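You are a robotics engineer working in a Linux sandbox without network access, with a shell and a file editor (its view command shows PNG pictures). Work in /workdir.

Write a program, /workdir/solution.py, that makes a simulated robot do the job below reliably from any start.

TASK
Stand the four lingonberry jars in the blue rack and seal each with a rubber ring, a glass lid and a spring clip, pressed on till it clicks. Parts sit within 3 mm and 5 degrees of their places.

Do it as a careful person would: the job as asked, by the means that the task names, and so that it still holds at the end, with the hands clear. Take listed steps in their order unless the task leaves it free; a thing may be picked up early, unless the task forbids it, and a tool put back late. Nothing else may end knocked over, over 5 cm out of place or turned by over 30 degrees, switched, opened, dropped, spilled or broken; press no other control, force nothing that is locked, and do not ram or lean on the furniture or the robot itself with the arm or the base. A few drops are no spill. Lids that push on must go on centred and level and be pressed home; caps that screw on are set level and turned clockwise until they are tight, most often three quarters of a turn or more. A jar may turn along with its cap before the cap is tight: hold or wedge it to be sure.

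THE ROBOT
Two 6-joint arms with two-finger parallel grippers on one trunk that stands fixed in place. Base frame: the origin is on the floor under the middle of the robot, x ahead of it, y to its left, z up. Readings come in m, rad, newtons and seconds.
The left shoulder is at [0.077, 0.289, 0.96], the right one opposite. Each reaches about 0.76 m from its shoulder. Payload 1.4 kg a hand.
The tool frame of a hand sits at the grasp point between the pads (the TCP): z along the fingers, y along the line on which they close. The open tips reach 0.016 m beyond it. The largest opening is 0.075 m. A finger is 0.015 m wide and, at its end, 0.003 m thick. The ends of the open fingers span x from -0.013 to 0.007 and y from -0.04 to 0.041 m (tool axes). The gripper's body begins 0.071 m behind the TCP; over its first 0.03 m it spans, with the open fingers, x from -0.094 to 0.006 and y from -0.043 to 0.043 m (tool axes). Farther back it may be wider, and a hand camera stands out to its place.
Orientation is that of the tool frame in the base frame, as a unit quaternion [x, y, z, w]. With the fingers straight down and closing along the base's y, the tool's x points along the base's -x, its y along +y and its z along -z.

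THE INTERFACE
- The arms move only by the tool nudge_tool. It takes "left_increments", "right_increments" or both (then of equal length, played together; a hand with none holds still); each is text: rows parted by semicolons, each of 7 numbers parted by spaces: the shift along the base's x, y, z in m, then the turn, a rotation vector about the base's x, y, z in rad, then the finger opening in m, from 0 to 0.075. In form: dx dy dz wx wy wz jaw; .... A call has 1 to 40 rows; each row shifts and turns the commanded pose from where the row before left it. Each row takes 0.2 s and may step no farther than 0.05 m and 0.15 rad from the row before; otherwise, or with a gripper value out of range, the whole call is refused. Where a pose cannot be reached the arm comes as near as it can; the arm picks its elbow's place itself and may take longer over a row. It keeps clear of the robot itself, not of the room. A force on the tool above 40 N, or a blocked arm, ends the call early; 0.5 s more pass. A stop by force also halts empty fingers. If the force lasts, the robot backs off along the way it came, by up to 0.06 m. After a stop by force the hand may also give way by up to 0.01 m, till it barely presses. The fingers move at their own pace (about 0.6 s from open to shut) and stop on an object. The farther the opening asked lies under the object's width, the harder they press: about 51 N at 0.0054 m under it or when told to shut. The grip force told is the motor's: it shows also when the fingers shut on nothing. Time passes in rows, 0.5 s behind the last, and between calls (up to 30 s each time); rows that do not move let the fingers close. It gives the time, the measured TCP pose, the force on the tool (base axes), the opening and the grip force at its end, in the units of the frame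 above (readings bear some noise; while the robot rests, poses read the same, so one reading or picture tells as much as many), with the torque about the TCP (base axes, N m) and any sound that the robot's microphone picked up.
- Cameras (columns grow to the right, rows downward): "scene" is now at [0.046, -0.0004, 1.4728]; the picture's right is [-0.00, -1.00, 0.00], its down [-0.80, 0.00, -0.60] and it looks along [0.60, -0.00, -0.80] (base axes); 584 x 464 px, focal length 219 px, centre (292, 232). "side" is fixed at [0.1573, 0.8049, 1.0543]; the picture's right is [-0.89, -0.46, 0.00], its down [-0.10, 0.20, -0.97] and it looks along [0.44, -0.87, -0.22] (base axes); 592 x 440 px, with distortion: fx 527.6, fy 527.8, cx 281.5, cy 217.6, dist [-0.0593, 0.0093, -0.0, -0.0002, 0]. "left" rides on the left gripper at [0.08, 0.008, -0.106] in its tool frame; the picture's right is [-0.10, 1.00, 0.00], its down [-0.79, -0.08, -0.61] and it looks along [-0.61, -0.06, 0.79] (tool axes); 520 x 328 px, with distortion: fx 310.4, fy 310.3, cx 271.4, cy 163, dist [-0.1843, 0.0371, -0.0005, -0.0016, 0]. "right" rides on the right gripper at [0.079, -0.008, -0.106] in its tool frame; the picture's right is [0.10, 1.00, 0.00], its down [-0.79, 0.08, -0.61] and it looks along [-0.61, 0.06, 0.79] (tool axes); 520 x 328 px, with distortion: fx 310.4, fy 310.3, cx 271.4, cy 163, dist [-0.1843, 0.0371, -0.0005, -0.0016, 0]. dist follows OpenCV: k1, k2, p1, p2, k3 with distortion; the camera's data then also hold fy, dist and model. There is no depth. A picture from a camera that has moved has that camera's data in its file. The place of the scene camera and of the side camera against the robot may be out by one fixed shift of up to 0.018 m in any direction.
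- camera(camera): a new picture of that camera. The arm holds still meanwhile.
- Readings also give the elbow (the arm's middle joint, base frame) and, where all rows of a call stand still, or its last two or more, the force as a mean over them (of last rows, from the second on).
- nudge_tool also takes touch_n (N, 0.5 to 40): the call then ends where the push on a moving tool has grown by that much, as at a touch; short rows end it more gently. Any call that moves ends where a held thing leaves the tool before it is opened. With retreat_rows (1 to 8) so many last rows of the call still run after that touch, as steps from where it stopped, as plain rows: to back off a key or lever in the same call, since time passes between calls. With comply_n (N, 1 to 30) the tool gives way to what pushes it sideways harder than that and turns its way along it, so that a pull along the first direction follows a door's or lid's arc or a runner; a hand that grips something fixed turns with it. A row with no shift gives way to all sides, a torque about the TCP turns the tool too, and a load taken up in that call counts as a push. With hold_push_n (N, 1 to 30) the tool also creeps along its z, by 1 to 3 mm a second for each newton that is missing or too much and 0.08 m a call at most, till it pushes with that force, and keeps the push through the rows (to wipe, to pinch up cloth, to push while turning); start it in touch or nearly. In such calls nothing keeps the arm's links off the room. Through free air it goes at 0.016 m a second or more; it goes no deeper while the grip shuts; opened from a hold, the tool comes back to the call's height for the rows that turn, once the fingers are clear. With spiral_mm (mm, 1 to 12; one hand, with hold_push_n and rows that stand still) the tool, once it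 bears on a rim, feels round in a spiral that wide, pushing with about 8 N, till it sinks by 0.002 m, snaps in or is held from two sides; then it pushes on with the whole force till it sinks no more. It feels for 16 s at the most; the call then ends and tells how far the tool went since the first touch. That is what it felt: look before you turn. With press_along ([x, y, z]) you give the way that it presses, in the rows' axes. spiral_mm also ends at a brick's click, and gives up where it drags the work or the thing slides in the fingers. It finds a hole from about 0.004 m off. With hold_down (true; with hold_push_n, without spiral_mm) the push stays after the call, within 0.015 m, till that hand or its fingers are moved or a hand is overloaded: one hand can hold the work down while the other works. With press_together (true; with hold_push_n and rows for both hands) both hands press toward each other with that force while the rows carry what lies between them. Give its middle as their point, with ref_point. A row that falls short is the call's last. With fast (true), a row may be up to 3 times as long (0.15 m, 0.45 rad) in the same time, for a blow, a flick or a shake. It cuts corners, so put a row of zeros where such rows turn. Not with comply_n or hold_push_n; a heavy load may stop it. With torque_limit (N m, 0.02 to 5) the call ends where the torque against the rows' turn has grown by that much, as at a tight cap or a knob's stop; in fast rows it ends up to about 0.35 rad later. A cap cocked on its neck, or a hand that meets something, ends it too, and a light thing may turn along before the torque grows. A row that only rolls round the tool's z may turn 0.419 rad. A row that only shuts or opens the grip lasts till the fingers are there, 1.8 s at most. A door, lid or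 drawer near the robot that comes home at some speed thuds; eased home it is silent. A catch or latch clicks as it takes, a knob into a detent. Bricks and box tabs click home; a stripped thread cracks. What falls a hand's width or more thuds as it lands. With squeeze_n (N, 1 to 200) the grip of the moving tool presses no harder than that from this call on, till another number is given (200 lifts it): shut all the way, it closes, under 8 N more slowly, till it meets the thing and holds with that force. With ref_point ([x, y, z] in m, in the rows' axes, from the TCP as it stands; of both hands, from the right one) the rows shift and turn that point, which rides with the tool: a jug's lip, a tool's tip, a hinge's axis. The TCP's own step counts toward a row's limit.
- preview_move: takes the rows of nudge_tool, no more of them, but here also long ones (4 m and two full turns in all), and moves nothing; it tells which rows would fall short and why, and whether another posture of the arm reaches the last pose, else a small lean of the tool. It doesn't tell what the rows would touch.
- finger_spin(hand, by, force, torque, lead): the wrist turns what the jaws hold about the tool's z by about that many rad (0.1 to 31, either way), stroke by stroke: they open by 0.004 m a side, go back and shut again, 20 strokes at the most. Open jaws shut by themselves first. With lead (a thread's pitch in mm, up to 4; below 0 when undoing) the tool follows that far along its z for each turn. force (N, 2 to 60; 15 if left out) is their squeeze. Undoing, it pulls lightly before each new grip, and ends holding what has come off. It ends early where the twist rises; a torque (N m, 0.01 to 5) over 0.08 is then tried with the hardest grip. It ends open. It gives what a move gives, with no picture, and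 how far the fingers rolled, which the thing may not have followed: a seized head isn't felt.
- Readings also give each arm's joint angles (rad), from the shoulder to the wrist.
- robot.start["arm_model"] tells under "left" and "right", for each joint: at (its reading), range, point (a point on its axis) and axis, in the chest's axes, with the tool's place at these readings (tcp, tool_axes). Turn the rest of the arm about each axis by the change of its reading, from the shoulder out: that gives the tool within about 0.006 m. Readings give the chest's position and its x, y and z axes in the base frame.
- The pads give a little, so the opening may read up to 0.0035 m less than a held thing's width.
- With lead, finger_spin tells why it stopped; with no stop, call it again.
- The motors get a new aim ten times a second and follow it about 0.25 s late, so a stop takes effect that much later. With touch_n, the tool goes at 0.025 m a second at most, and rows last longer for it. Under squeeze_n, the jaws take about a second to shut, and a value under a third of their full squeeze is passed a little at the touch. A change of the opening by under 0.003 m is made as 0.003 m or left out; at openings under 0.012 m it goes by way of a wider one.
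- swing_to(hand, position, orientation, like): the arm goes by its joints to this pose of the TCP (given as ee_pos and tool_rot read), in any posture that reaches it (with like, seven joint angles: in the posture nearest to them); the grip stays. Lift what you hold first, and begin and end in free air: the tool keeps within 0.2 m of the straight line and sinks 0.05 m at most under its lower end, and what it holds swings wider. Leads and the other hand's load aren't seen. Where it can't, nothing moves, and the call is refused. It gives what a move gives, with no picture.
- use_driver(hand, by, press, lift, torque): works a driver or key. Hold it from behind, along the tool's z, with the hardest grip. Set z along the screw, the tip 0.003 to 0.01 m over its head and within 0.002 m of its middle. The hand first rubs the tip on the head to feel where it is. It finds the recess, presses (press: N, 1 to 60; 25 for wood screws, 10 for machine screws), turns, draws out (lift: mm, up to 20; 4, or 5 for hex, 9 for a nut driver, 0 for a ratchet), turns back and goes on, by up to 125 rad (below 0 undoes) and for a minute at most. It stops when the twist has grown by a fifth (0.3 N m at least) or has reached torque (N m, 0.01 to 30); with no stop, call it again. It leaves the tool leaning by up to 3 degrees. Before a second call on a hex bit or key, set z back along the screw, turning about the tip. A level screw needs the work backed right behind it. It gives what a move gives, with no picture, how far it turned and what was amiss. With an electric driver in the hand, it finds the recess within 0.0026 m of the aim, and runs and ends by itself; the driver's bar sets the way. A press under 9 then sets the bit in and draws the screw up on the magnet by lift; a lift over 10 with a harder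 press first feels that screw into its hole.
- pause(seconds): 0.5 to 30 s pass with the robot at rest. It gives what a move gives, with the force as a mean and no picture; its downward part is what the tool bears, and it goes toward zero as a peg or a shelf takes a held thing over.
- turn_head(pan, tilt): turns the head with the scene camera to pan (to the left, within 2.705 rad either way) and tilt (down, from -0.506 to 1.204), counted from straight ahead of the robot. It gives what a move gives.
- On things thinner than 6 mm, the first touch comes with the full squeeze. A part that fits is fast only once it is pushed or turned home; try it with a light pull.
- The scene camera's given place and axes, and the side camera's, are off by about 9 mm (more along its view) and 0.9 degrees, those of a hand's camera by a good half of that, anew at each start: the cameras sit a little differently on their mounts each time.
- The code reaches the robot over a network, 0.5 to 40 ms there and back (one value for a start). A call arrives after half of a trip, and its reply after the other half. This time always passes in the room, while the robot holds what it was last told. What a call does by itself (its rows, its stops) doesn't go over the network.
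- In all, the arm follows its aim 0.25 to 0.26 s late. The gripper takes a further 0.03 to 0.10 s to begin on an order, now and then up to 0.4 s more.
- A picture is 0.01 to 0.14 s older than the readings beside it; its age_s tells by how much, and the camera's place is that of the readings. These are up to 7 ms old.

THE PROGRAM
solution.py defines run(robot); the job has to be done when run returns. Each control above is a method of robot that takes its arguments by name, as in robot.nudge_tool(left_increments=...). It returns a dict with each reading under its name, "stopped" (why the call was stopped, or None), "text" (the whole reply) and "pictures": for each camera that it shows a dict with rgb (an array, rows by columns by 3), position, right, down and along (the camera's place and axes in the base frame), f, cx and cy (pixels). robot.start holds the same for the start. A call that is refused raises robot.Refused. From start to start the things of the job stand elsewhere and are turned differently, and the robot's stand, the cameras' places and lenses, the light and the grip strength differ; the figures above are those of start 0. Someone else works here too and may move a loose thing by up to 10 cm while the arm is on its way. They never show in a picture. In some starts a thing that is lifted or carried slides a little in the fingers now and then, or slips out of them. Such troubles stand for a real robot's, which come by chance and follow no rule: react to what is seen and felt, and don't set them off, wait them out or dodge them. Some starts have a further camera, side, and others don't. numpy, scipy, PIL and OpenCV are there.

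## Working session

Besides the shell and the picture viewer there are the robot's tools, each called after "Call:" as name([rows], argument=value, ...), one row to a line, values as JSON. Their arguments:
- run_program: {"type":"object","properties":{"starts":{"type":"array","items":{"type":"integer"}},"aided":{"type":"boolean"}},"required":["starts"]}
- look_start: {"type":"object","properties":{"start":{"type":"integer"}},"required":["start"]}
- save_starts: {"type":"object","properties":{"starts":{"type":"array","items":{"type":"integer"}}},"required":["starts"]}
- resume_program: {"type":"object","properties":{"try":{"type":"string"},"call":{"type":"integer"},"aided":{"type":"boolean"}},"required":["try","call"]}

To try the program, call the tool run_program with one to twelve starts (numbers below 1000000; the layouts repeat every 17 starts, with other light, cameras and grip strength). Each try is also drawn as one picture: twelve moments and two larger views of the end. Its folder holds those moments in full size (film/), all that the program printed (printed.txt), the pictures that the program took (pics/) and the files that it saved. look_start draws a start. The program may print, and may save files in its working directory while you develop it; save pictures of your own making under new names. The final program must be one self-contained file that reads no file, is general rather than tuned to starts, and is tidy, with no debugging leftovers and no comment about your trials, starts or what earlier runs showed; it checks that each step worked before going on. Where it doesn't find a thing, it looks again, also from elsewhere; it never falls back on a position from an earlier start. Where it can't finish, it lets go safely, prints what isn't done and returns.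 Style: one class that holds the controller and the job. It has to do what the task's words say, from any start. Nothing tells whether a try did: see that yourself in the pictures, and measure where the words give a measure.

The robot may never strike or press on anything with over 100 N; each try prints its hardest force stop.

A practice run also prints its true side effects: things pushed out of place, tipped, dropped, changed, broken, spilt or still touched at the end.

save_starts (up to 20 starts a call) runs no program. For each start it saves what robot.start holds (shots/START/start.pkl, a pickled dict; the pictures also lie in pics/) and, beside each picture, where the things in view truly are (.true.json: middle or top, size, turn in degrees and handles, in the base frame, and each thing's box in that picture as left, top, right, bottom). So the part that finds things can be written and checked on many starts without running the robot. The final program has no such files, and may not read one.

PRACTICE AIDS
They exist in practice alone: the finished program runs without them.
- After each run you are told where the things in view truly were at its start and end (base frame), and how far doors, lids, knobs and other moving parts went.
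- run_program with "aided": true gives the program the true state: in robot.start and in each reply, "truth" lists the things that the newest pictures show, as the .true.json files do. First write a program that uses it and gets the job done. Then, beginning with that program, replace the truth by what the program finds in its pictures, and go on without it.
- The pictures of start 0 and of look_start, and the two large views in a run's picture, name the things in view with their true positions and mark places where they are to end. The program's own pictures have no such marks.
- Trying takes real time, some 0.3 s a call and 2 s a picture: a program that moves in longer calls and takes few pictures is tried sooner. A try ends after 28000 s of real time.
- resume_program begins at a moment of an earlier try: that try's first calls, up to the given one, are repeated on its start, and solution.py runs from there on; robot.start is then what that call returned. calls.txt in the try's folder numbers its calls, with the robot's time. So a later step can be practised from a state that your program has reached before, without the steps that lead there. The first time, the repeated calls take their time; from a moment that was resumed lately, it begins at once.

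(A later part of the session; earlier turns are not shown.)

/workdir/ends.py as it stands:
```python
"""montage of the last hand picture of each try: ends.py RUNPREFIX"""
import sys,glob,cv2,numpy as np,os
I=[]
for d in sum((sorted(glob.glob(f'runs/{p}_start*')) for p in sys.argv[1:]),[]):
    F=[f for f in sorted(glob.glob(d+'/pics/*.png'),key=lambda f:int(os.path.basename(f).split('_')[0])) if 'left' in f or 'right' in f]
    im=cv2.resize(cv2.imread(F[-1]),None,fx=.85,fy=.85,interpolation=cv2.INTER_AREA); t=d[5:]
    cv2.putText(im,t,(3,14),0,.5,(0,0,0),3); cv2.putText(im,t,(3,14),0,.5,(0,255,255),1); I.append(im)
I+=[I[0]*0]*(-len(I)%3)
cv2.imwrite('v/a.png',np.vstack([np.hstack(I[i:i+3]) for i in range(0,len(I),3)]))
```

Call:
run_program(starts=[1000,1001,1002,1003,1004,1005,1006,1007,1008,1009,1010,1011])

```text
start 1000: the program ran to its end; ended at 1137 s after 713 calls; force stops 0; side effects: none; picture: runs/079_start1000/film.png
truly, at the start (base frame, m): preserving rack middle [0.479, -0.063, 0.759], turned 179.0 degrees; lingonberry jar middle [0.558, 0.339, 0.786], turned -87.0 degrees; rubber ring middle [0.569, 0.139, 0.767], turned -87.0 degrees; glass lid middle [0.616, 0.251, 0.754], turned -20.0 degrees; lingonberry jar middle [0.576, -0.407, 0.786], turned -91.0 degrees; rubber ring middle [0.566, -0.264, 0.767], turned -88.0 degrees; glass lid middle [0.489, -0.373, 0.756], turned 95.0 degrees; lingonberry jar middle [0.378, 0.445, 0.768], turned 0.0 degrees; rubber ring middle [0.399, 0.13, 0.767], turned -87.0 degrees; glass lid middle [0.473, 0.335, 0.756], turned -87.0 degrees; lingonberry jar middle [0.369, -0.394, 0.786], turned -158.0 degrees; rubber ring middle [0.396, -0.269, 0.767], turned -88.0 degrees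; glass lid middle [0.486, -0.467, 0.756], turned -88.0 degrees; spring clip middle [0.47, 0.237, 0.772], turned -162.0 degrees; spring clip middle [0.487, -0.264, 0.772], turned -63.0 degrees; spring clip middle [0.359, 0.256, 0.77], turned -142.0 degrees
truly, at the end (base frame, m): preserving rack middle [0.479, -0.063, 0.759], turned 179.0 degrees; lingonberry jar middle [0.53, -0.015, 0.784], turned -124.0 degrees; rubber ring middle [0.429, -0.012, 0.813], turned -140.0 degrees; glass lid middle [0.53, -0.015, 0.821], turned -48.0 degrees; lingonberry jar middle [0.529, -0.114, 0.784], turned -46.0 degrees; rubber ring middle [0.528, -0.114, 0.813], turned -60.0 degrees; glass lid middle [0.529, -0.115, 0.821], turned 108.0 degrees; lingonberry jar middle [0.429, -0.013, 0.784], turned -105.0 degrees; rubber ring middle [0.529, -0.015, 0.813], turned -138.0 degrees; glass lid middle [0.43, -0.013, 0.821], turned -176.0 degrees; lingonberry jar middle [0.428, -0.113, 0.784], turned -114.0 degrees; rubber ring middle [0.427, -0.113, 0.813], turned -78.0 degrees; glass lid middle [0.427, -0.113, 0.821], turned -42.0 degrees; spring clip middle [0.425, -0.119, 0.826], turned 157.0 degrees; spring clip middle [0.533, -0.11, 0.826], turned -45.0 degrees; spring clip middle [0.43, -0.019, 0.826], turned -178.0 degrees
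Well 1: jar sealed
Well 2: jar sealed
Well 3: jar sealed
Well 4: jar sealed

start 1001: the program ran to its end; ended at 1074 s after 690 calls; force stops 0; side effects: none; picture: runs/079_start1001/film.png
truly, at the start (base frame, m): preserving rack middle [0.504, 0.046, 0.759], turned -91.0 degrees; lingonberry jar middle [0.558, 0.454, 0.786], turned 3.0 degrees; rubber ring middle [0.538, 0.239, 0.767], turned -95.0 degrees; glass lid middle [0.651, 0.381, 0.746], turned -41.0 degrees; lingonberry jar middle [0.56, -0.35, 0.786], turned -90.0 degrees; rubber ring middle [0.56, -0.15, 0.767], turned -90.0 degrees; glass lid middle [0.671, -0.334, 0.746], turned 119.0 degrees; lingonberry jar middle [0.366, 0.483, 0.786], turned -34.0 degrees; rubber ring middle [0.369, 0.254, 0.767], turned -95.0 degrees; glass lid middle [0.471, 0.446, 0.756], turned -95.0 degrees; lingonberry jar middle [0.381, -0.379, 0.786], turned 114.0 degrees; rubber ring middle [0.39, -0.15, 0.767], turned -90.0 degrees; glass lid middle [0.496, -0.272, 0.756], turned -2.0 degrees; spring clip middle [0.46, 0.246, 0.772], turned -95.0 degrees; spring clip middle [0.481, -0.147, 0.772], turned -65.0 degrees; spring clip middle [0.36, 0.367, 0.772], turned 144.0 degrees
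truly, at the end (base frame, m): preserving rack middle [0.504, 0.046, 0.759], turned -91.0 degrees; lingonberry jar middle [0.553, 0.096, 0.784], turned -38.0 degrees; rubber ring middle [0.554, 0.096, 0.813], turned -111.0 degrees; glass lid middle [0.554, 0.097, 0.821], turned -71.0 degrees; lingonberry jar middle [0.552, -0.004, 0.784], turned -56.0 degrees; rubber ring middle [0.452, -0.003, 0.813], turned -74.0 degrees; glass lid middle [0.553, -0.004, 0.821], turned 152.0 degrees; lingonberry jar middle [0.454, 0.097, 0.784], turned -94.0 degrees; rubber ring middle [0.453, 0.097, 0.813], turned -101.0 degrees; glass lid middle [0.454, 0.097, 0.821], turned -143.0 degrees; lingonberry jar middle [0.453, -0.003, 0.784], turned 165.0 degrees; rubber ring middle [0.553, -0.005, 0.813], turned -87.0 degrees; glass lid middle [0.453, -0.002, 0.821], turned 31.0 degrees; spring clip middle [0.46, 0.094, 0.826], turned -115.0 degrees; spring clip middle [0.458, 0.002, 0.826], turned -49.0 degrees; spring clip middle [0.547, 0.094, 0.826], turned 106.0 degrees
Well 1: jar sealed
Well 2: jar sealed
Well 3: jar sealed
Well 4: jar sealed

start 1002: the program ran to its end; ended at 1157 s after 737 calls; force stops 0; side effects: none; picture: runs/079_start1002/film.png
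truly, at the start (base frame, m): preserving rack middle [0.428, -0.056, 0.759], turned -94.0 degrees; lingonberry jar middle [0.504, 0.357, 0.786], turned 86.0 degrees; rubber ring middle [0.51, 0.13, 0.767], turned -90.0 degrees; glass lid middle [0.586, 0.226, 0.746], turned 31.0 degrees; lingonberry jar middle [0.51, -0.45, 0.786], turned -90.0 degrees; rubber ring middle [0.51, -0.25, 0.767], turned -90.0 degrees; glass lid middle [0.558, -0.341, 0.756], turned 165.0 degrees; lingonberry jar middle [0.477, 0.224, 0.786], turned -122.0 degrees; rubber ring middle [0.34, 0.13, 0.767], turned -90.0 degrees; glass lid middle [0.299, 0.357, 0.755], turned -39.0 degrees; lingonberry jar middle [0.371, -0.561, 0.768], turned 170.0 degrees; rubber ring middle [0.34, -0.25, 0.767], turned -90.0 degrees; glass lid middle [0.62, -0.433, 0.746], turned -84.0 degrees; spring clip middle [0.434, 0.114, 0.772], turned -99.0 degrees; spring clip middle [0.431, -0.247, 0.772], turned -65.0 degrees; spring clip middle [0.341, 0.223, 0.772], turned -88.0 degrees
truly, at the end (base frame, m): preserving rack middle [0.428, -0.056, 0.759], turned -94.0 degrees; lingonberry jar middle [0.382, -0.003, 0.784], turned 35.0 degrees; rubber ring middle [0.382, -0.003, 0.813], turned -121.0 degrees; glass lid middle [0.377, -0.104, 0.821], turned -28.0 degrees; lingonberry jar middle [0.474, -0.109, 0.784], turned -47.0 degrees; rubber ring middle [0.376, -0.103, 0.813], turned -69.0 degrees; glass lid middle [0.482, -0.01, 0.821], turned -159.0 degrees; lingonberry jar middle [0.482, -0.009, 0.784], turned -149.0 degrees; rubber ring middle [0.482, -0.009, 0.813], turned -84.0 degrees; glass lid middle [0.382, -0.003, 0.821], turned -21.0 degrees; lingonberry jar middle [0.376, -0.103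, 0.784], turned -138.0 degrees; rubber ring middle [0.474, -0.109, 0.813], turned -79.0 degrees; glass lid middle [0.474, -0.109, 0.821], turned -60.0 degrees; spring clip middle [0.489, -0.012, 0.826], turned -109.0 degrees; spring clip middle [0.479, -0.105, 0.826], turned -50.0 degrees; spring clip middle [0.388, -0.006, 0.826], turned -117.0 degrees
Well 1: jar sealed
Well 2: jar sealed
Well 3: jar sealed
Well 4: jar sealed

start 1003: the program ran to its end; ended at 1130 s after 715 calls; force stops 0; side effects: none; picture: runs/079_start1003/film.png
truly, at the start (base frame, m): preserving rack middle [0.513, -0.068, 0.759], turned -87.0 degrees; lingonberry jar middle [0.678, 0.33, 0.768], turned 80.0 degrees; rubber ring middle [0.56, 0.13, 0.767], turned -90.0 degrees; glass lid middle [0.64, 0.208, 0.746], turned -118.0 degrees; lingonberry jar middle [0.636, -0.449, 0.776], turned 135.0 degrees; rubber ring middle [0.551, -0.249, 0.767], turned -87.0 degrees; glass lid middle [0.578, -0.322, 0.756], turned 74.0 degrees; lingonberry jar middle [0.392, 0.347, 0.786], turned -90.0 degrees; rubber ring middle [0.39, 0.13, 0.767], turned -90.0 degrees; glass lid middle [0.475, 0.33, 0.756], turned -90.0 degrees; lingonberry jar middle [0.393, -0.459, 0.786], turned -87.0 degrees; rubber ring middle [0.381, -0.259, 0.767], turned -87.0 degrees; glass lid middle [0.478, -0.454, 0.756], turned -87.0 degrees; spring clip middle [0.468, 0.217, 0.772], turned 122.0 degrees; spring clip middle [0.472, -0.251, 0.772], turned -62.0 degrees; spring clip middle [0.359, 0.205, 0.77], turned -115.0 degrees
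truly, at the end (base frame, m): preserving rack middle [0.513, -0.068, 0.759], turned -87.0 degrees; lingonberry jar middle [0.56, -0.016, 0.784], turned -19.0 degrees; rubber ring middle [0.461, -0.021, 0.813], turned -155.0 degrees; glass lid middle [0.56, -0.016, 0.821], turned -114.0 degrees; lingonberry jar middle [0.565, -0.116, 0.784], turned 169.0 degrees; rubber ring middle [0.566, -0.117, 0.813], turned -50.0 degrees; glass lid middle [0.565, -0.117, 0.821], turned 68.0 degrees; lingonberry jar middle [0.461, -0.022, 0.784], turned -136.0 degrees; rubber ring middle [0.56, -0.016, 0.813], turned -98.0 degrees; glass lid middle [0.462, -0.022, 0.821], turned -118.0 degrees; lingonberry jar middle [0.466, -0.122, 0.784], turned -36.0 degrees; rubber ring middle [0.466, -0.122, 0.813], turned -54.0 degrees; glass lid middle [0.465, -0.122, 0.821], turned -40.0 degrees; spring clip middle [0.454, -0.022, 0.826], turned 93.0 degrees; spring clip middle [0.57, -0.111, 0.826], turned -44.0 degrees; spring clip middle [0.563, -0.021, 0.826], turned -144.0 degrees
Well 1: jar sealed
Well 2: jar sealed
Well 3: jar sealed
Well 4: jar sealed

start 1004: the program ran to its end; ended at 1108 s after 741 calls; force stops 0; side effects: none; picture: runs/079_start1004/film.png
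truly, at the start (base frame, m): preserving rack middle [0.395, -0.014, 0.759], turned -100.0 degrees; lingonberry jar middle [0.47, 0.406, 0.786], turned -69.0 degrees; rubber ring middle [0.46, 0.18, 0.767], turned -90.0 degrees; glass lid middle [0.499, 0.248, 0.756], turned 28.0 degrees; lingonberry jar middle [0.476, -0.397, 0.786], turned 101.0 degrees; rubber ring middle [0.46, -0.2, 0.767], turned -90.0 degrees; glass lid middle [0.496, -0.264, 0.756], turned 50.0 degrees; lingonberry jar middle [0.353, 0.49, 0.768], turned 1.0 degrees; rubber ring middle [0.29, 0.18, 0.767], turned -90.0 degrees; glass lid middle [0.361, 0.161, 0.756], turned 85.0 degrees; lingonberry jar middle [0.272, -0.379, 0.786], turned 162.0 degrees; rubber ring middle [0.29, -0.2, 0.767], turned -90.0 degrees; glass lid middle [0.375, -0.4, 0.756], turned -90.0 degrees; spring clip middle [0.4, 0.286, 0.772], turned 87.0 degrees; spring clip middle [0.381, -0.197, 0.772], turned -65.0 degrees; spring clip middle [0.283, 0.302, 0.772], turned -13.0 degrees
truly, at the end (base frame, m): preserving rack middle [0.395, -0.014, 0.759], turned -100.0 degrees; lingonberry jar middle [0.355, 0.044, 0.784], turned -126.0 degrees; rubber ring middle [0.454, 0.026, 0.813], turned -106.0 degrees; glass lid middle [0.356, 0.043, 0.821], turned -22.0 degrees; lingonberry jar middle [0.336, -0.055, 0.784], turned 158.0 degrees; rubber ring middle [0.434, -0.072, 0.813], turned -79.0 degrees; glass lid middle [0.337, -0.054, 0.821], turned 117.0 degrees; lingonberry jar middle [0.453, 0.027, 0.784], turned -63.0 degrees; rubber ring middle [0.355, 0.044, 0.813], turned -94.0 degrees; glass lid middle [0.454, 0.026, 0.821], turned 29.0 degrees; lingonberry jar middle [0.435, -0.073, 0.784], turned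 -102.0 degrees; rubber ring middle [0.336, -0.055, 0.813], turned -85.0 degrees; glass lid middle [0.435, -0.072, 0.821], turned -38.0 degrees; spring clip middle [0.448, 0.031, 0.826], turned 52.0 degrees; spring clip middle [0.44, -0.068, 0.826], turned -51.0 degrees; spring clip middle [0.355, 0.05, 0.826], turned 3.0 degrees
the lid is not in the hand
Well 1: jar sealed
Well 2: jar sealed
Well 3: jar sealed
Well 4: jar sealed

start 1005: the program ran to its end; ended at 1076 s after 702 calls; force stops 0; side effects: none; picture: runs/079_start1005/film.png
truly, at the start (base frame, m): preserving rack middle [0.43, 0.096, 0.759], turned -98.0 degrees; lingonberry jar middle [0.557, 0.508, 0.786], turned -81.0 degrees; rubber ring middle [0.552, 0.289, 0.767], turned -93.0 degrees; glass lid middle [0.539, 0.41, 0.756], turned 178.0 degrees; lingonberry jar middle [0.573, -0.301, 0.786], turned -111.0 degrees; rubber ring middle [0.56, -0.1, 0.767], turned -90.0 degrees; glass lid middle [0.619, -0.207, 0.753], turned 161.0 degrees; lingonberry jar middle [0.358, 0.506, 0.786], turned 0.0 degrees; rubber ring middle [0.383, 0.298, 0.767], turned -93.0 degrees; glass lid middle [0.478, 0.493, 0.756], turned -93.0 degrees; lingonberry jar middle [0.384, -0.411, 0.768], turned -173.0 degrees; rubber ring middle [0.39, -0.1, 0.767], turned -90.0 degrees; glass lid middle [0.475, -0.3, 0.756], turned -90.0 degrees; spring clip middle [0.474, 0.293, 0.772], turned -93.0 degrees; spring clip middle [0.439, -0.212, 0.772], turned 176.0 degrees; spring clip middle [0.354, 0.42, 0.77], turned -73.0 degrees
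truly, at the end (base frame, m): preserving rack middle [0.43, 0.096, 0.759], turned -98.0 degrees; lingonberry jar middle [0.487, 0.139, 0.784], turned -115.0 degrees; rubber ring middle [0.473, 0.04, 0.813], turned -114.0 degrees; glass lid middle [0.488, 0.139, 0.821], turned 158.0 degrees; lingonberry jar middle [0.473, 0.04, 0.784], turned -72.0 degrees; rubber ring middle [0.374, 0.052, 0.813], turned -79.0 degrees; glass lid middle [0.474, 0.04, 0.821], turned -168.0 degrees; lingonberry jar middle [0.387, 0.152, 0.784], turned -61.0 degrees; rubber ring middle [0.487, 0.138, 0.813], turned -92.0 degrees; glass lid middle [0.387, 0.152, 0.821], turned -144.0 degrees; lingonberry jar middle [0.374, 0.053, 0.784], turned 38.0 degrees; rubber ring middle [0.388, 0.152, 0.813], turned -77.0 degrees; glass lid middle [0.375, 0.053, 0.821], turned -11.0 degrees; spring clip middle [0.393, 0.15, 0.826], turned -116.0 degrees; spring clip middle [0.475, 0.034, 0.826], turned -159.0 degrees; spring clip middle [0.493, 0.135, 0.826], turned -119.0 degrees
the clip is not where it was
Well 1: jar sealed
Well 2: jar sealed
Well 3: jar sealed
Well 4: jar sealed

start 1006: the program ran to its end; ended at 1154 s after 749 calls; force stops 0; side effects: none; picture: runs/079_start1006/film.png
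truly, at the start (base frame, m): preserving rack middle [0.401, 0.039, 0.759], turned -87.0 degrees; lingonberry jar middle [0.522, 0.457, 0.776], turned -79.0 degrees; rubber ring middle [0.465, 0.236, 0.767], turned -84.0 degrees; glass lid middle [0.497, 0.327, 0.756], turned 147.0 degrees; lingonberry jar middle [0.451, -0.343, 0.786], turned -88.0 degrees; rubber ring middle [0.444, -0.143, 0.767], turned -88.0 degrees; glass lid middle [0.564, -0.249, 0.746], turned 127.0 degrees; lingonberry jar middle [0.29, 0.437, 0.786], turned 92.0 degrees; rubber ring middle [0.296, 0.22, 0.767], turned -84.0 degrees; glass lid middle [0.383, 0.454, 0.756], turned -149.0 degrees; lingonberry jar middle [0.256, -0.455, 0.768], turned -6.0 degrees; rubber ring middle [0.274, -0.149, 0.767], turned -88.0 degrees; glass lid middle [0.356, -0.362, 0.756], turned 104.0 degrees; spring clip middle [0.387, 0.229, 0.772], turned -84.0 degrees; spring clip middle [0.367, -0.197, 0.772], turned 6.0 degrees; spring clip middle [0.307, 0.334, 0.772], turned 87.0 degrees
truly, at the end (base frame, m): preserving rack middle [0.401, 0.039, 0.759], turned -87.0 degrees; lingonberry jar middle [0.454, -0.008, 0.784], turned -123.0 degrees; rubber ring middle [0.455, -0.008, 0.813], turned -89.0 degrees; glass lid middle [0.449, 0.091, 0.821], turned 114.0 degrees; lingonberry jar middle [0.354, -0.014, 0.784], turned -38.0 degrees; rubber ring middle [0.354, -0.014, 0.813], turned -23.0 degrees; glass lid middle [0.454, -0.007, 0.821], turned 158.0 degrees; lingonberry jar middle [0.448, 0.092, 0.784], turned -2.0 degrees; rubber ring middle [0.449, 0.092, 0.813], turned -76.0 degrees; glass lid middle [0.349, 0.086, 0.821], turned 146.0 degrees; lingonberry jar middle [0.349, 0.087,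 0.784], turned 66.0 degrees; rubber ring middle [0.349, 0.087, 0.813], turned -25.0 degrees; glass lid middle [0.354, -0.013, 0.821], turned 158.0 degrees; spring clip middle [0.355, 0.084, 0.826], turned -109.0 degrees; spring clip middle [0.452, -0.002, 0.826], turned 23.0 degrees; spring clip middle [0.446, 0.098, 0.826], turned 19.0 degrees
Well 1: jar sealed
Well 2: jar sealed
Well 3: jar sealed
Well 4: jar sealed

start 1007: the program ran to its end; ended at 1574 s after 995 calls; force stops 0; side effects: none; picture: runs/079_start1007/film.png
truly, at the start (base frame, m): preserving rack middle [0.392, -0.046, 0.759], turned -90.0 degrees; lingonberry jar middle [0.577, 0.333, 0.768], turned -89.0 degrees; rubber ring middle [0.46, 0.13, 0.767], turned -90.0 degrees; glass lid middle [0.517, 0.169, 0.754], turned -93.0 degrees; lingonberry jar middle [0.378, -0.377, 0.786], turned -88.0 degrees; rubber ring middle [0.463, -0.257, 0.767], turned -89.0 degrees; glass lid middle [0.495, -0.374, 0.756], turned 70.0 degrees; lingonberry jar middle [0.29, 0.368, 0.786], turned 150.0 degrees; rubber ring middle [0.29, 0.13, 0.767], turned -90.0 degrees; glass lid middle [0.263, 0.251, 0.756], turned 130.0 degrees; lingonberry jar middle [0.269, -0.493, 0.786], turned 31.0 degrees; rubber ring middle [0.293, -0.26, 0.767], turned -89.0 degrees; glass lid middle [0.53, -0.458, 0.753], turned 17.0 degrees; spring clip middle [0.382, 0.13, 0.772], turned -90.0 degrees; spring clip middle [0.437, -0.463, 0.772], turned -151.0 degrees; spring clip middle [0.372, 0.237, 0.772], turned -136.0 degrees
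truly, at the end (base frame, m): preserving rack middle [0.392, -0.046, 0.759], turned -90.0 degrees; lingonberry jar middle [0.442, 0.005, 0.784], turned -156.0 degrees; rubber ring middle [0.443, 0.005, 0.813], turned -119.0 degrees; glass lid middle [0.392, 0.034, 0.77], turned -103.0 degrees; lingonberry jar middle [0.443, -0.096, 0.784], turned -79.0 degrees; rubber ring middle [0.341, 0.004, 0.813], turned -54.0 degrees; glass lid middle [0.343, -0.097, 0.821], turned 100.0 degrees; lingonberry jar middle [0.341, 0.004, 0.784], turned 87.0 degrees; rubber ring middle [0.342, -0.097, 0.813], turned -91.0 degrees; glass lid middle [0.34, 0.004, 0.821], turned 155.0 degrees; lingonberry jar middle [0.343, -0.097, 0.784], turned 140.0 degrees; rubber ring middle [0.443, -0.097, 0.813], turned -124.0 degrees; glass lid middle [0.443, -0.096, 0.821], turned 17.0 degrees; spring clip middle [0.345, -0.001, 0.826], turned -142.0 degrees; spring clip middle [0.449, -0.097, 0.826], turned -100.0 degrees; spring clip middle [0.346, -0.103, 0.826], turned -151.0 degrees
the lid is not where it was
the lid is not where it was
the lid is not where it was
the lid is not where it was
the lid is not where it was
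the arm doesn't get to where it is sent
the arm doesn't get to where it is sent
the arm doesn't get to where it is sent
the arm doesn't get to where it is sent
the arm doesn't get to where it is sent
the clip is not where it was
Well 1: jar sealed
Well 2: jar sealed
Well 3: jar sealed
Well 4: not done, it lacks lid, clip

start 1008: the program ran to its end; ended at 1353 s after 879 calls; force stops 0; side effects: none; picture: runs/079_start1008/film.png
truly, at the start (base frame, m): preserving rack middle [0.268, -0.004, 0.759], turned -93.0 degrees; lingonberry jar middle [0.49, 0.381, 0.781], turned 136.0 degrees; rubber ring middle [0.421, 0.188, 0.767], turned -90.0 degrees; glass lid middle [0.448, 0.28, 0.756], turned -141.0 degrees; lingonberry jar middle [0.526, -0.393, 0.768], turned -97.0 degrees; rubber ring middle [0.41, -0.2, 0.767], turned -90.0 degrees; glass lid middle [0.365, -0.308, 0.756], turned 81.0 degrees; lingonberry jar middle [0.285, 0.372, 0.786], turned -179.0 degrees; rubber ring middle [0.251, 0.186, 0.767], turned -90.0 degrees; glass lid middle [0.367, 0.393, 0.756], turned -101.0 degrees; lingonberry jar middle [0.279, -0.441, 0.786], turned 178.0 degrees; rubber ring middle [0.24, -0.2, 0.767], turned -90.0 degrees; glass lid middle [0.371, -0.417, 0.756], turned 93.0 degrees; spring clip middle [0.343, 0.187, 0.772], turned -90.0 degrees; spring clip middle [0.331, -0.197, 0.772], turned -65.0 degrees; spring clip middle [0.252, 0.269, 0.772], turned 68.0 degrees
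truly, at the end (base frame, m): preserving rack middle [0.268, -0.004, 0.759], turned -93.0 degrees; lingonberry jar middle [0.321, 0.044, 0.784], turned 96.0 degrees; rubber ring middle [0.215, -0.05, 0.813], turned -137.0 degrees; glass lid middle [0.316, -0.058, 0.821], turned 167.0 degrees; lingonberry jar middle [0.316, -0.057, 0.784], turned -70.0 degrees; rubber ring middle [0.221, 0.048, 0.813], turned 154.0 degrees; glass lid middle [0.321, 0.044, 0.821], turned 136.0 degrees; lingonberry jar middle [0.221, 0.048, 0.784], turned 134.0 degrees; rubber ring middle [0.321, 0.044, 0.813], turned -70.0 degrees; glass lid middle [0.221, 0.048, 0.821], turned -116.0 degrees; lingonberry jar middle [0.215, -0.05, 0.784], turned -89.0 degrees; rubber ring middle [0.316, -0.057, 0.813], turned -104.0 degrees; glass lid middle [0.214, -0.05, 0.821], turned -175.0 degrees; spring clip middle [0.327, 0.041, 0.826], turned -113.0 degrees; spring clip middle [0.321, -0.052, 0.826], turned -42.0 degrees; spring clip middle [0.215, 0.046, 0.826], turned 110.0 degrees
the jar is not in the hand
the ring doesn't come off its seat
Well 1: jar sealed
Well 2: jar sealed
Well 3: jar sealed
Well 4: jar sealed

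start 1009: the program ran to its end; ended at 1129 s after 734 calls; force stops 0; side effects: none; picture: runs/079_start1009/film.png
truly, at the start (base frame, m): preserving rack middle [0.425, -0.11, 0.759], turned 82.0 degrees; lingonberry jar middle [0.602, 0.298, 0.776], turned -112.0 degrees; rubber ring middle [0.504, 0.114, 0.767], turned -84.0 degrees; glass lid middle [0.517, 0.202, 0.756], turned 169.0 degrees; lingonberry jar middle [0.494, -0.5, 0.786], turned -90.0 degrees; rubber ring middle [0.492, -0.3, 0.767], turned -90.0 degrees; glass lid middle [0.407, -0.402, 0.756], turned 53.0 degrees; lingonberry jar middle [0.314, 0.296, 0.786], turned -84.0 degrees; rubber ring middle [0.335, 0.097, 0.767], turned -84.0 degrees; glass lid middle [0.399, 0.304, 0.756], turned -84.0 degrees; lingonberry jar middle [0.28, -0.615, 0.768], turned -6.0 degrees; rubber ring middle [0.322, -0.302, 0.767], turned -90.0 degrees; glass lid middle [0.409, -0.501, 0.756], turned -90.0 degrees; spring clip middle [0.426, 0.106, 0.772], turned -84.0 degrees; spring clip middle [0.596, -0.445, 0.762], turned -85.0 degrees; spring clip middle [0.328, 0.202, 0.772], turned -34.0 degrees
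truly, at the end (base frame, m): preserving rack middle [0.425, -0.11, 0.759], turned 82.0 degrees; lingonberry jar middle [0.369, -0.153, 0.784], turned -166.0 degrees; rubber ring middle [0.381, -0.054, 0.813], turned -119.0 degrees; glass lid middle [0.369, -0.154, 0.821], turned 141.0 degrees; lingonberry jar middle [0.481, -0.068, 0.784], turned -33.0 degrees; rubber ring middle [0.468, -0.167, 0.813], turned -80.0 degrees; glass lid middle [0.482, -0.067, 0.821], turned 101.0 degrees; lingonberry jar middle [0.382, -0.054, 0.784], turned -103.0 degrees; rubber ring middle [0.369, -0.154, 0.813], turned -92.0 degrees; glass lid middle [0.382, -0.054, 0.821], turned -103.0 degrees; lingonberry jar middle [0.468, -0.167, 0.784], turned 134.0 degrees; rubber ring middle [0.482, -0.068, 0.813], turned -22.0 degrees; glass lid middle [0.469, -0.166, 0.821], turned -40.0 degrees; spring clip middle [0.488, -0.07, 0.826], turned -105.0 degrees; spring clip middle [0.375, -0.15, 0.826], turned -57.0 degrees; spring clip middle [0.387, -0.049, 0.826], turned -45.0 degrees
Well 1: jar sealed
Well 2: jar sealed
Well 3: jar sealed
Well 4: jar sealed

start 1010: the program ran to its end; ended at 1187 s after 788 calls; force stops 0; side effects: none; picture: runs/079_start1010/film.png
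truly, at the start (base frame, m): preserving rack middle [0.443, 0.04, 0.759], turned 80.0 degrees; lingonberry jar middle [0.671, 0.454, 0.768], turned -88.0 degrees; rubber ring middle [0.56, 0.23, 0.767], turned -90.0 degrees; glass lid middle [0.582, 0.334, 0.756], turned -78.0 degrees; lingonberry jar middle [0.655, -0.254, 0.776], turned 142.0 degrees; rubber ring middle [0.56, -0.15, 0.767], turned -90.0 degrees; glass lid middle [0.552, -0.207, 0.756], turned 55.0 degrees; lingonberry jar middle [0.39, 0.43, 0.786], turned -90.0 degrees; rubber ring middle [0.39, 0.23, 0.767], turned -90.0 degrees; glass lid middle [0.48, 0.477, 0.756], turned 147.0 degrees; lingonberry jar middle [0.348, -0.379, 0.786], turned -6.0 degrees; rubber ring middle [0.39, -0.15, 0.767], turned -90.0 degrees; glass lid middle [0.475, -0.35, 0.756], turned -90.0 degrees; spring clip middle [0.482, 0.23, 0.772], turned -90.0 degrees; spring clip middle [0.577, -0.358, 0.772], turned -63.0 degrees; spring clip middle [0.456, 0.34, 0.772], turned 170.0 degrees
truly, at the end (base frame, m): preserving rack middle [0.443, 0.04, 0.759], turned 80.0 degrees; lingonberry jar middle [0.501, 0.081, 0.784], turned -124.0 degrees; rubber ring middle [0.501, 0.081, 0.813], turned -138.0 degrees; glass lid middle [0.501, 0.081, 0.821], turned -107.0 degrees; lingonberry jar middle [0.483, -0.018, 0.784], turned 172.0 degrees; rubber ring middle [0.483, -0.018, 0.813], turned -23.0 degrees; glass lid middle [0.386, 0.0, 0.821], turned 13.0 degrees; lingonberry jar middle [0.402, 0.098, 0.784], turned -139.0 degrees; rubber ring middle [0.403, 0.097, 0.813], turned -165.0 degrees; glass lid middle [0.402, 0.097, 0.821], turned 65.0 degrees; lingonberry jar middle [0.385, 0.0, 0.784], turned 52.0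 degrees; rubber ring middle [0.385, -0.001, 0.813], turned -85.0 degrees; glass lid middle [0.483, -0.017, 0.821], turned -50.0 degrees; spring clip middle [0.507, 0.079, 0.826], turned -106.0 degrees; spring clip middle [0.487, -0.013, 0.826], turned -37.0 degrees; spring clip middle [0.398, 0.093, 0.826], turned 134.0 degrees
the jar is not where it was
the ring is not where it was
Well 1: jar sealed
Well 2: jar sealed
Well 3: jar sealed
Well 4: jar sealed

start 1011: the program ran to its end; ended at 1141 s after 732 calls; force stops 0; side effects: none; picture: runs/079_start1011/film.png
truly, at the start (base frame, m): preserving rack middle [0.389, -0.016, 0.759], turned -85.0 degrees; lingonberry jar middle [0.486, 0.386, 0.786], turned -54.0 degrees; rubber ring middle [0.46, 0.18, 0.767], turned -90.0 degrees; glass lid middle [0.442, 0.301, 0.756], turned 8.0 degrees; lingonberry jar middle [0.559, -0.409, 0.776], turned -148.0 degrees; rubber ring middle [0.441, -0.203, 0.767], turned -87.0 degrees; glass lid middle [0.478, -0.304, 0.756], turned -110.0 degrees; lingonberry jar middle [0.258, 0.407, 0.786], turned 179.0 degrees; rubber ring middle [0.29, 0.18, 0.767], turned -90.0 degrees; glass lid middle [0.369, 0.431, 0.755], turned -68.0 degrees; lingonberry jar middle [0.27, -0.448, 0.786], turned 83.0 degrees; rubber ring middle [0.272, -0.213, 0.767], turned -87.0 degrees; glass lid middle [0.368, -0.408, 0.756], turned -87.0 degrees; spring clip middle [0.38, 0.214, 0.772], turned -96.0 degrees; spring clip middle [0.376, -0.301, 0.772], turned 134.0 degrees; spring clip middle [0.243, 0.3, 0.765], turned 15.0 degrees
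truly, at the end (base frame, m): preserving rack middle [0.389, -0.016, 0.759], turned -85.0 degrees; lingonberry jar middle [0.435, 0.039, 0.784], turned -101.0 degrees; rubber ring middle [0.435, 0.039, 0.813], turned -72.0 degrees; glass lid middle [0.435, 0.038, 0.821], turned -27.0 degrees; lingonberry jar middle [0.445, -0.061, 0.784], turned -118.0 degrees; rubber ring middle [0.445, -0.061, 0.813], turned -75.0 degrees; glass lid middle [0.445, -0.06, 0.821], turned -77.0 degrees; lingonberry jar middle [0.335, 0.031, 0.784], turned 103.0 degrees; rubber ring middle [0.335, 0.031, 0.813], turned -100.0 degrees; glass lid middle [0.345, -0.07, 0.821], turned -174.0 degrees; lingonberry jar middle [0.345, -0.07, 0.784], turned 171.0 degrees; rubber ring middle [0.345, -0.07, 0.813], turned -96.0 degrees; glass lid middle [0.335, 0.03, 0.821], turned -6.0 degrees; spring clip middle [0.441, 0.036, 0.826], turned -115.0 degrees; spring clip middle [0.441, -0.066, 0.826], turned 146.0 degrees; spring clip middle [0.341, 0.027, 0.826], turned -122.0 degrees
the clip is not where it was
Well 1: jar sealed
Well 2: jar sealed
Well 3: jar sealed
Well 4: jar sealed
```

```bash
cd /workdir; ls runs/079_start1007; cat pv.py; head -3 runs/079_start1007/calls.txt | cut -c1-200; grep -n -i "thud\|stopped\|heard" runs/079_start1007/calls.txt | cut -c1-200 | head; ls runs/079_start1007/pics | wc -l; python3 ends.py 079
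```

```text
calls.txt
film
film.png
pics
printed.txt
solution.py
import sys,glob,cv2,numpy as np,os
run,cols,sc,rng=sys.argv[1],int(sys.argv[2]),float(sys.argv[3]),sys.argv[4]
a,b=map(int,rng.split('-'))
F=[f for f in sorted(glob.glob(f'runs/{run}/pics/*.png')) if a<=int(os.path.basename(f)[:3])<=b and ('left' in f or 'right' in f)]
I=[]
for f in F:
    im=cv2.resize(cv2.imread(f),None,fx=sc,fy=sc,interpolation=cv2.INTER_AREA); t=os.path.basename(f)[:5]
    cv2.putText(im,t,(3,12),0,.42,(0,0,0),3); cv2.putText(im,t,(3,12),0,.42,(0,255,255),1); I.append(im)
I+=[I[0]*0]*(-len(I)%cols)
cv2.imwrite('v/a.png',np.vstack([np.hstack(I[i:i+cols]) for i in range(0,len(I),cols)]))
1 0.8 s swing_to
2 3.7 s nudge_tool
3 4.5 s swing_to
354
```

View /workdir/runs/079_start1007/film.png

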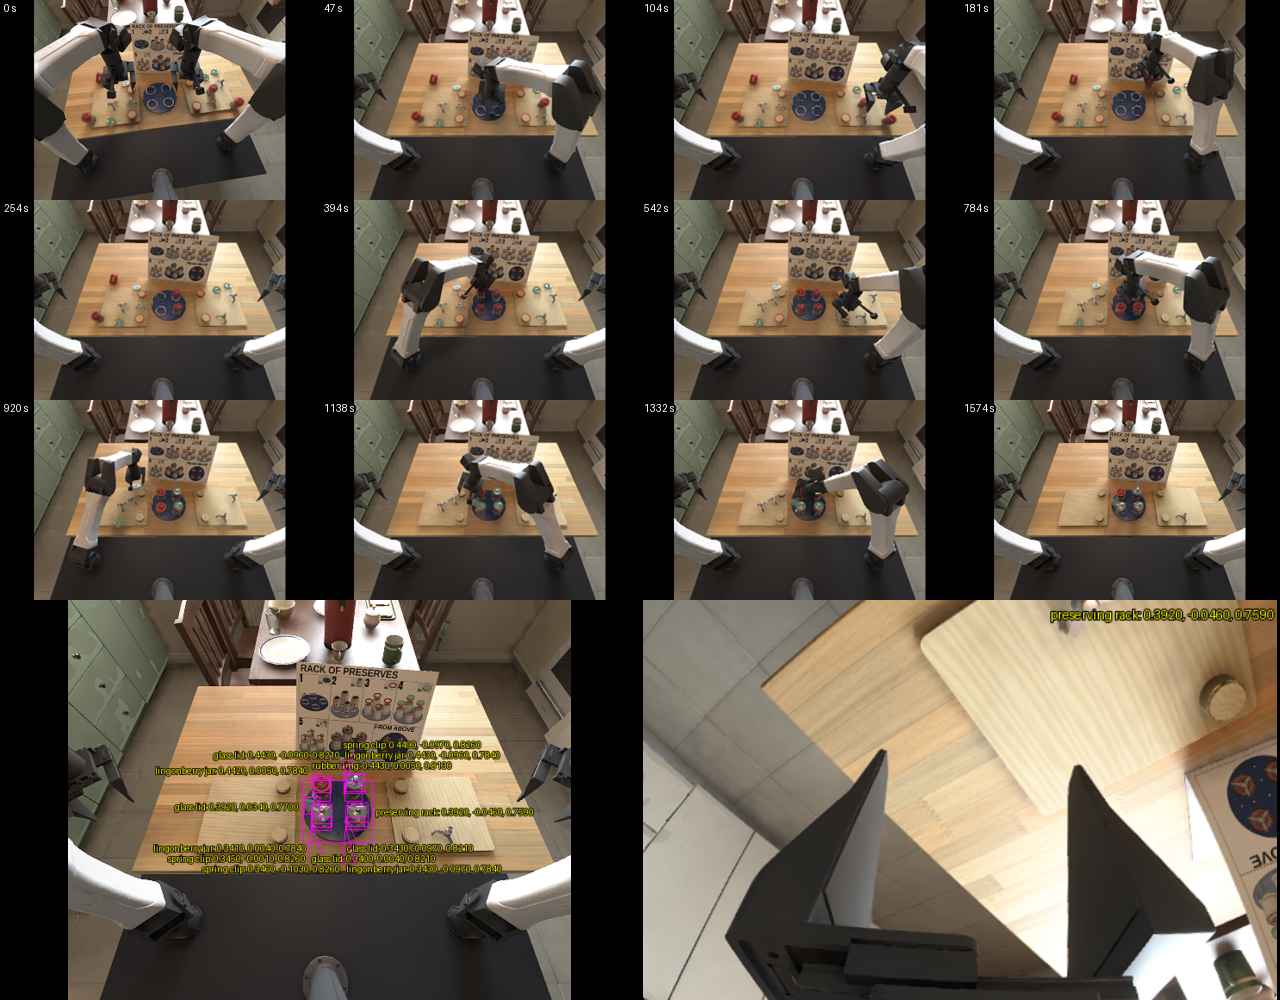

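```bash
cd /workdir && ls runs/079_start1007/pics | head -8; awk '$2>860 && $2<1200 && /camera/ {n++; printf "%s:%s ", $1,$2}' runs/079_start1007/calls.txt; echo; awk '/camera/ {n++; if ($2>860 && $2<1200) printf "%d ", n}' runs/079_start1007/calls.txt; ls runs/079_start1007/pics | grep png | sed -n '100,112p'
```

```text
000_left.json
000_left.png
000_right.json
000_right.png
000_scene.json
000_scene.png
000_side.json
000_side.png
549:861.2 555:869.8 559:875.7 563:880.7 573:896.7 579:908.2 583:913.1 585:916.8 590:924.5 594:930.1 598:935.3 607:949.1 611:953.2 615:959.0 619:962.3 623:967.9 627:973.5 631:982.8 635:987.7 641:996.3 645:1002.6 649:1007.6 656:1020.2 663:1032.9 671:1048.0 681:1064.2 687:1073.8 693:1087.9 697:1098.7 701:1104.5 705:1107.8 709:1113.8 715:1124.9 719:1133.5 723:1141.4 727:1146.2 732:1155.0 740:1169.3 744:1172.9 748:1176.4 752:1182.0 756:1187.6 762:1199.2 
94 95 96 97 98 99 100 101 102 103 104 105 106 107 108 109 110 111 112 113 114 115 116 117 118 119 120 121 122 123 124 125 126 127 128 129 130 131 132 133 134 135 136 559_right.png
564_right.png
568_right.png
572_right.png
581_right.png
590_right.png
594_right.png
598_right.png
604_right.png
609_right.png
613_right.png
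623_right.png
629_left.png
```

```bash
cd /workdir && ls runs/079_start1007/pics | grep png | awk -F_ '$1>=570 && $1<=800' | tr '\n' ' '; python3 pv.py 079_start1007 4 0.7 590-690
```

```text
572_right.png 581_right.png 590_right.png 594_right.png 598_right.png 604_right.png 609_right.png 613_right.png 623_right.png 629_left.png 633_left.png 635_left.png 641_left.png 645_left.png 649_left.png 658_left.png 662_left.png 666_left.png 670_left.png 674_left.png 679_left.png 683_left.png 687_left.png 693_left.png 697_left.png 701_left.png 708_left.png 716_left.png 724_left.png 734_left.png 740_right.png 747_left.png 751_left.png 755_left.png 759_left.png 763_left.png 769_right.png 773_right.png 778_right.png 782_right.png 787_right.png 795_left.png 799_left.png 
```

View /workdir/v/a.png

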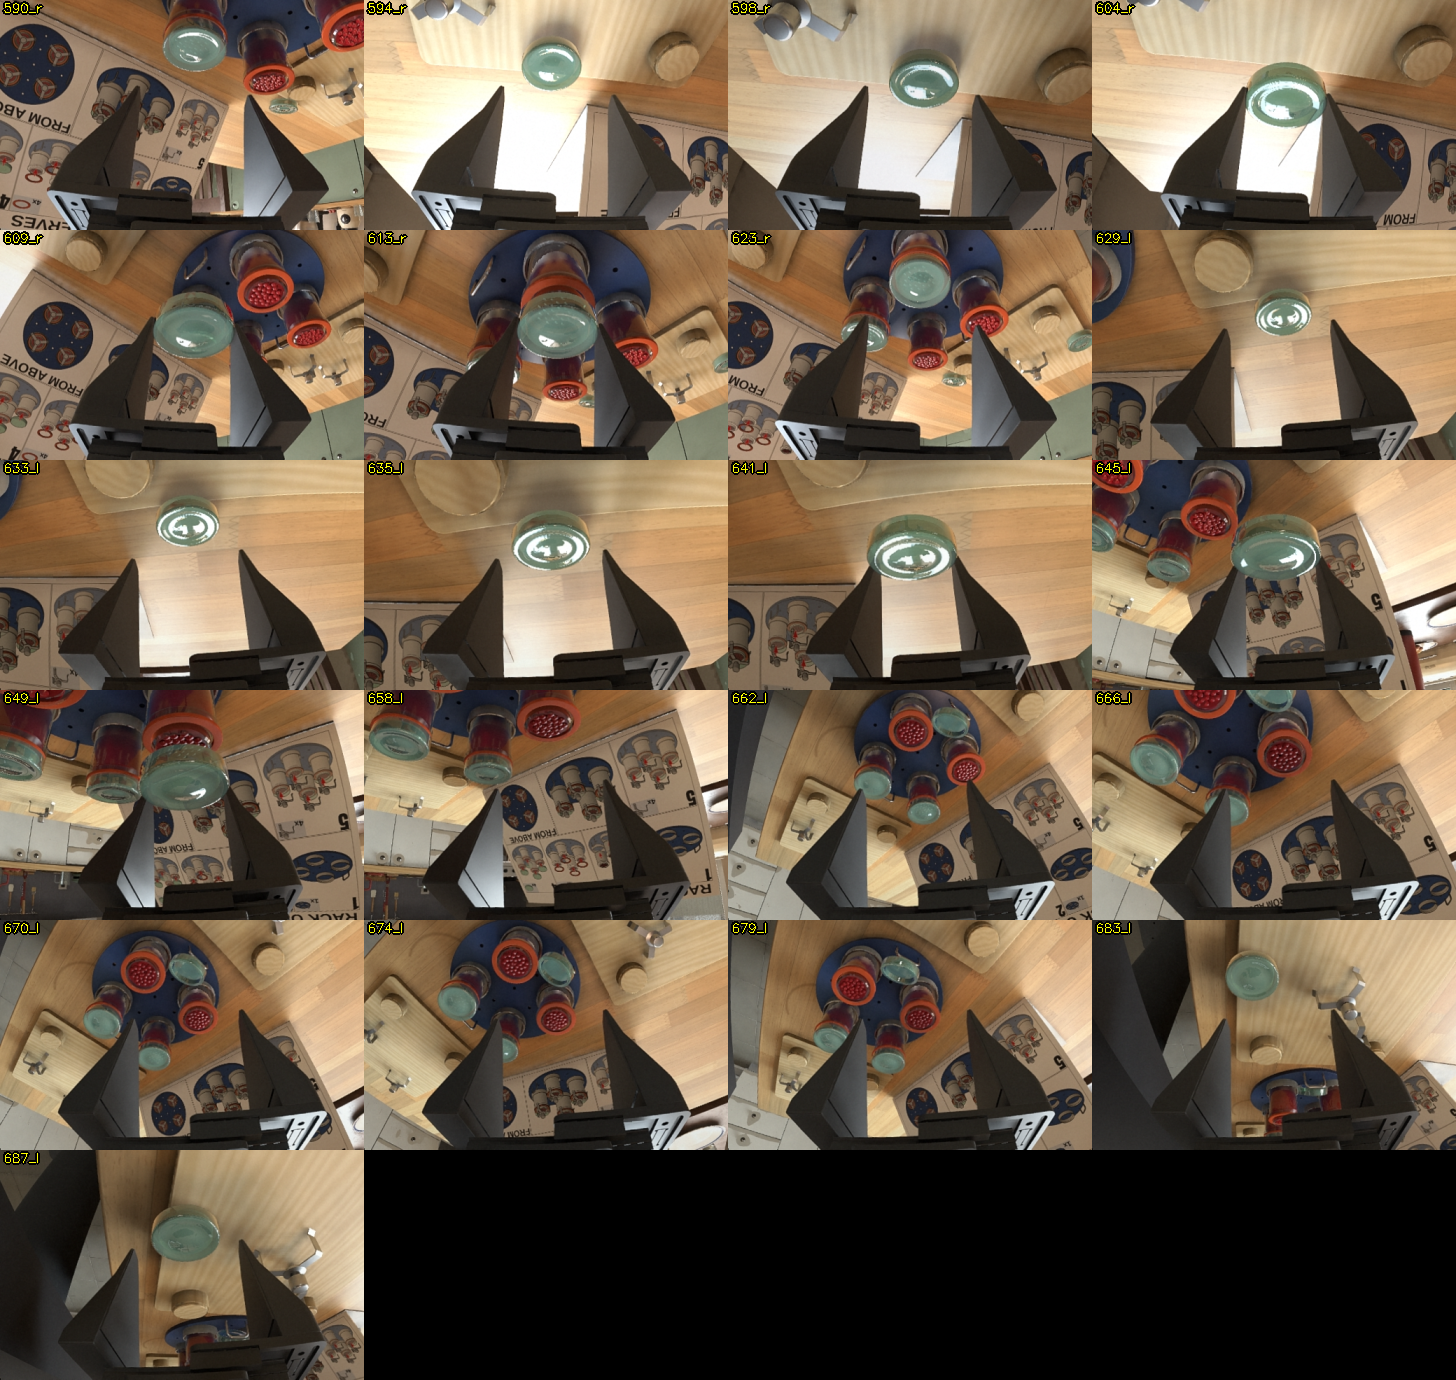

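```bash
cd /workdir && python3 - <<'EOF'
import cv2,numpy as np,json
d='runs/079_start1007/pics/'
I=[]
for n in ['635_left','641_left','645_left','649_left','687_left','693_left','697_left','701_left','662_left']:
    im=cv2.imread(d+n+'.png'); c=im[0:220,130:420] if n!='662_left' else im[0:165,190:408]
    c=cv2.resize(c,(493,374),interpolation=cv2.INTER_CUBIC); cv2.putText(c,n,(3,14),0,.5,(0,255,255),1); I.append(c)
cv2.imwrite('v/a.png',np.vstack([np.hstack(I[i:i+3]) for i in range(0,9,3)]))
print(open(d+'649_left.json').read()[:600])
EOF
awk '$1>=583 && $1<=611' runs/079_start1007/calls.txt | tr '\n' ';'
```

```text
{"position": [0.3557, 0.086, 0.9054], "right": [0.7104, 0.7029, 0.0378], "down": [0.1736, -0.2271, 0.9582], "along": [0.6821, -0.6742, -0.2833], "f": 310.4, "cx": 271.4, "cy": 163.0, "fy": 310.3, "dist": [-0.1843, 0.0371, -0.0005, -0.0016, 0], "model": "radial", "age_s": 0.035}
583 913.1 s camera;584 916.8 s nudge_tool;585 916.8 s camera;586 920.0 s nudge_tool;587 922.5 s nudge_tool;588 923.5 s nudge_tool;589 924.4 s nudge_tool;590 924.5 s camera;591 926.9 s nudge_tool;592 927.6 s swing_to;593 930.1 s nudge_tool;594 930.1 s camera;595 932.0 s nudge_tool;596 932.7 s swing_to;597 935.3 s nudge_tool;598 935.3 s camera;599 937.8 s nudge_tool;600 940.2 s nudge_tool;601 942.4 s nudge_tool;602 943.3 s nudge_tool;603 944.5 s nudge_tool;604 946.0 s nudge_tool;605 946.7 s swing_to;606 949.1 s nudge_tool;607 949.1 s camera;608 951.6 s nudge_tool;609 952.4 s swing_to;610 953.1 s nudge_tool;611 953.2 s camera;
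```

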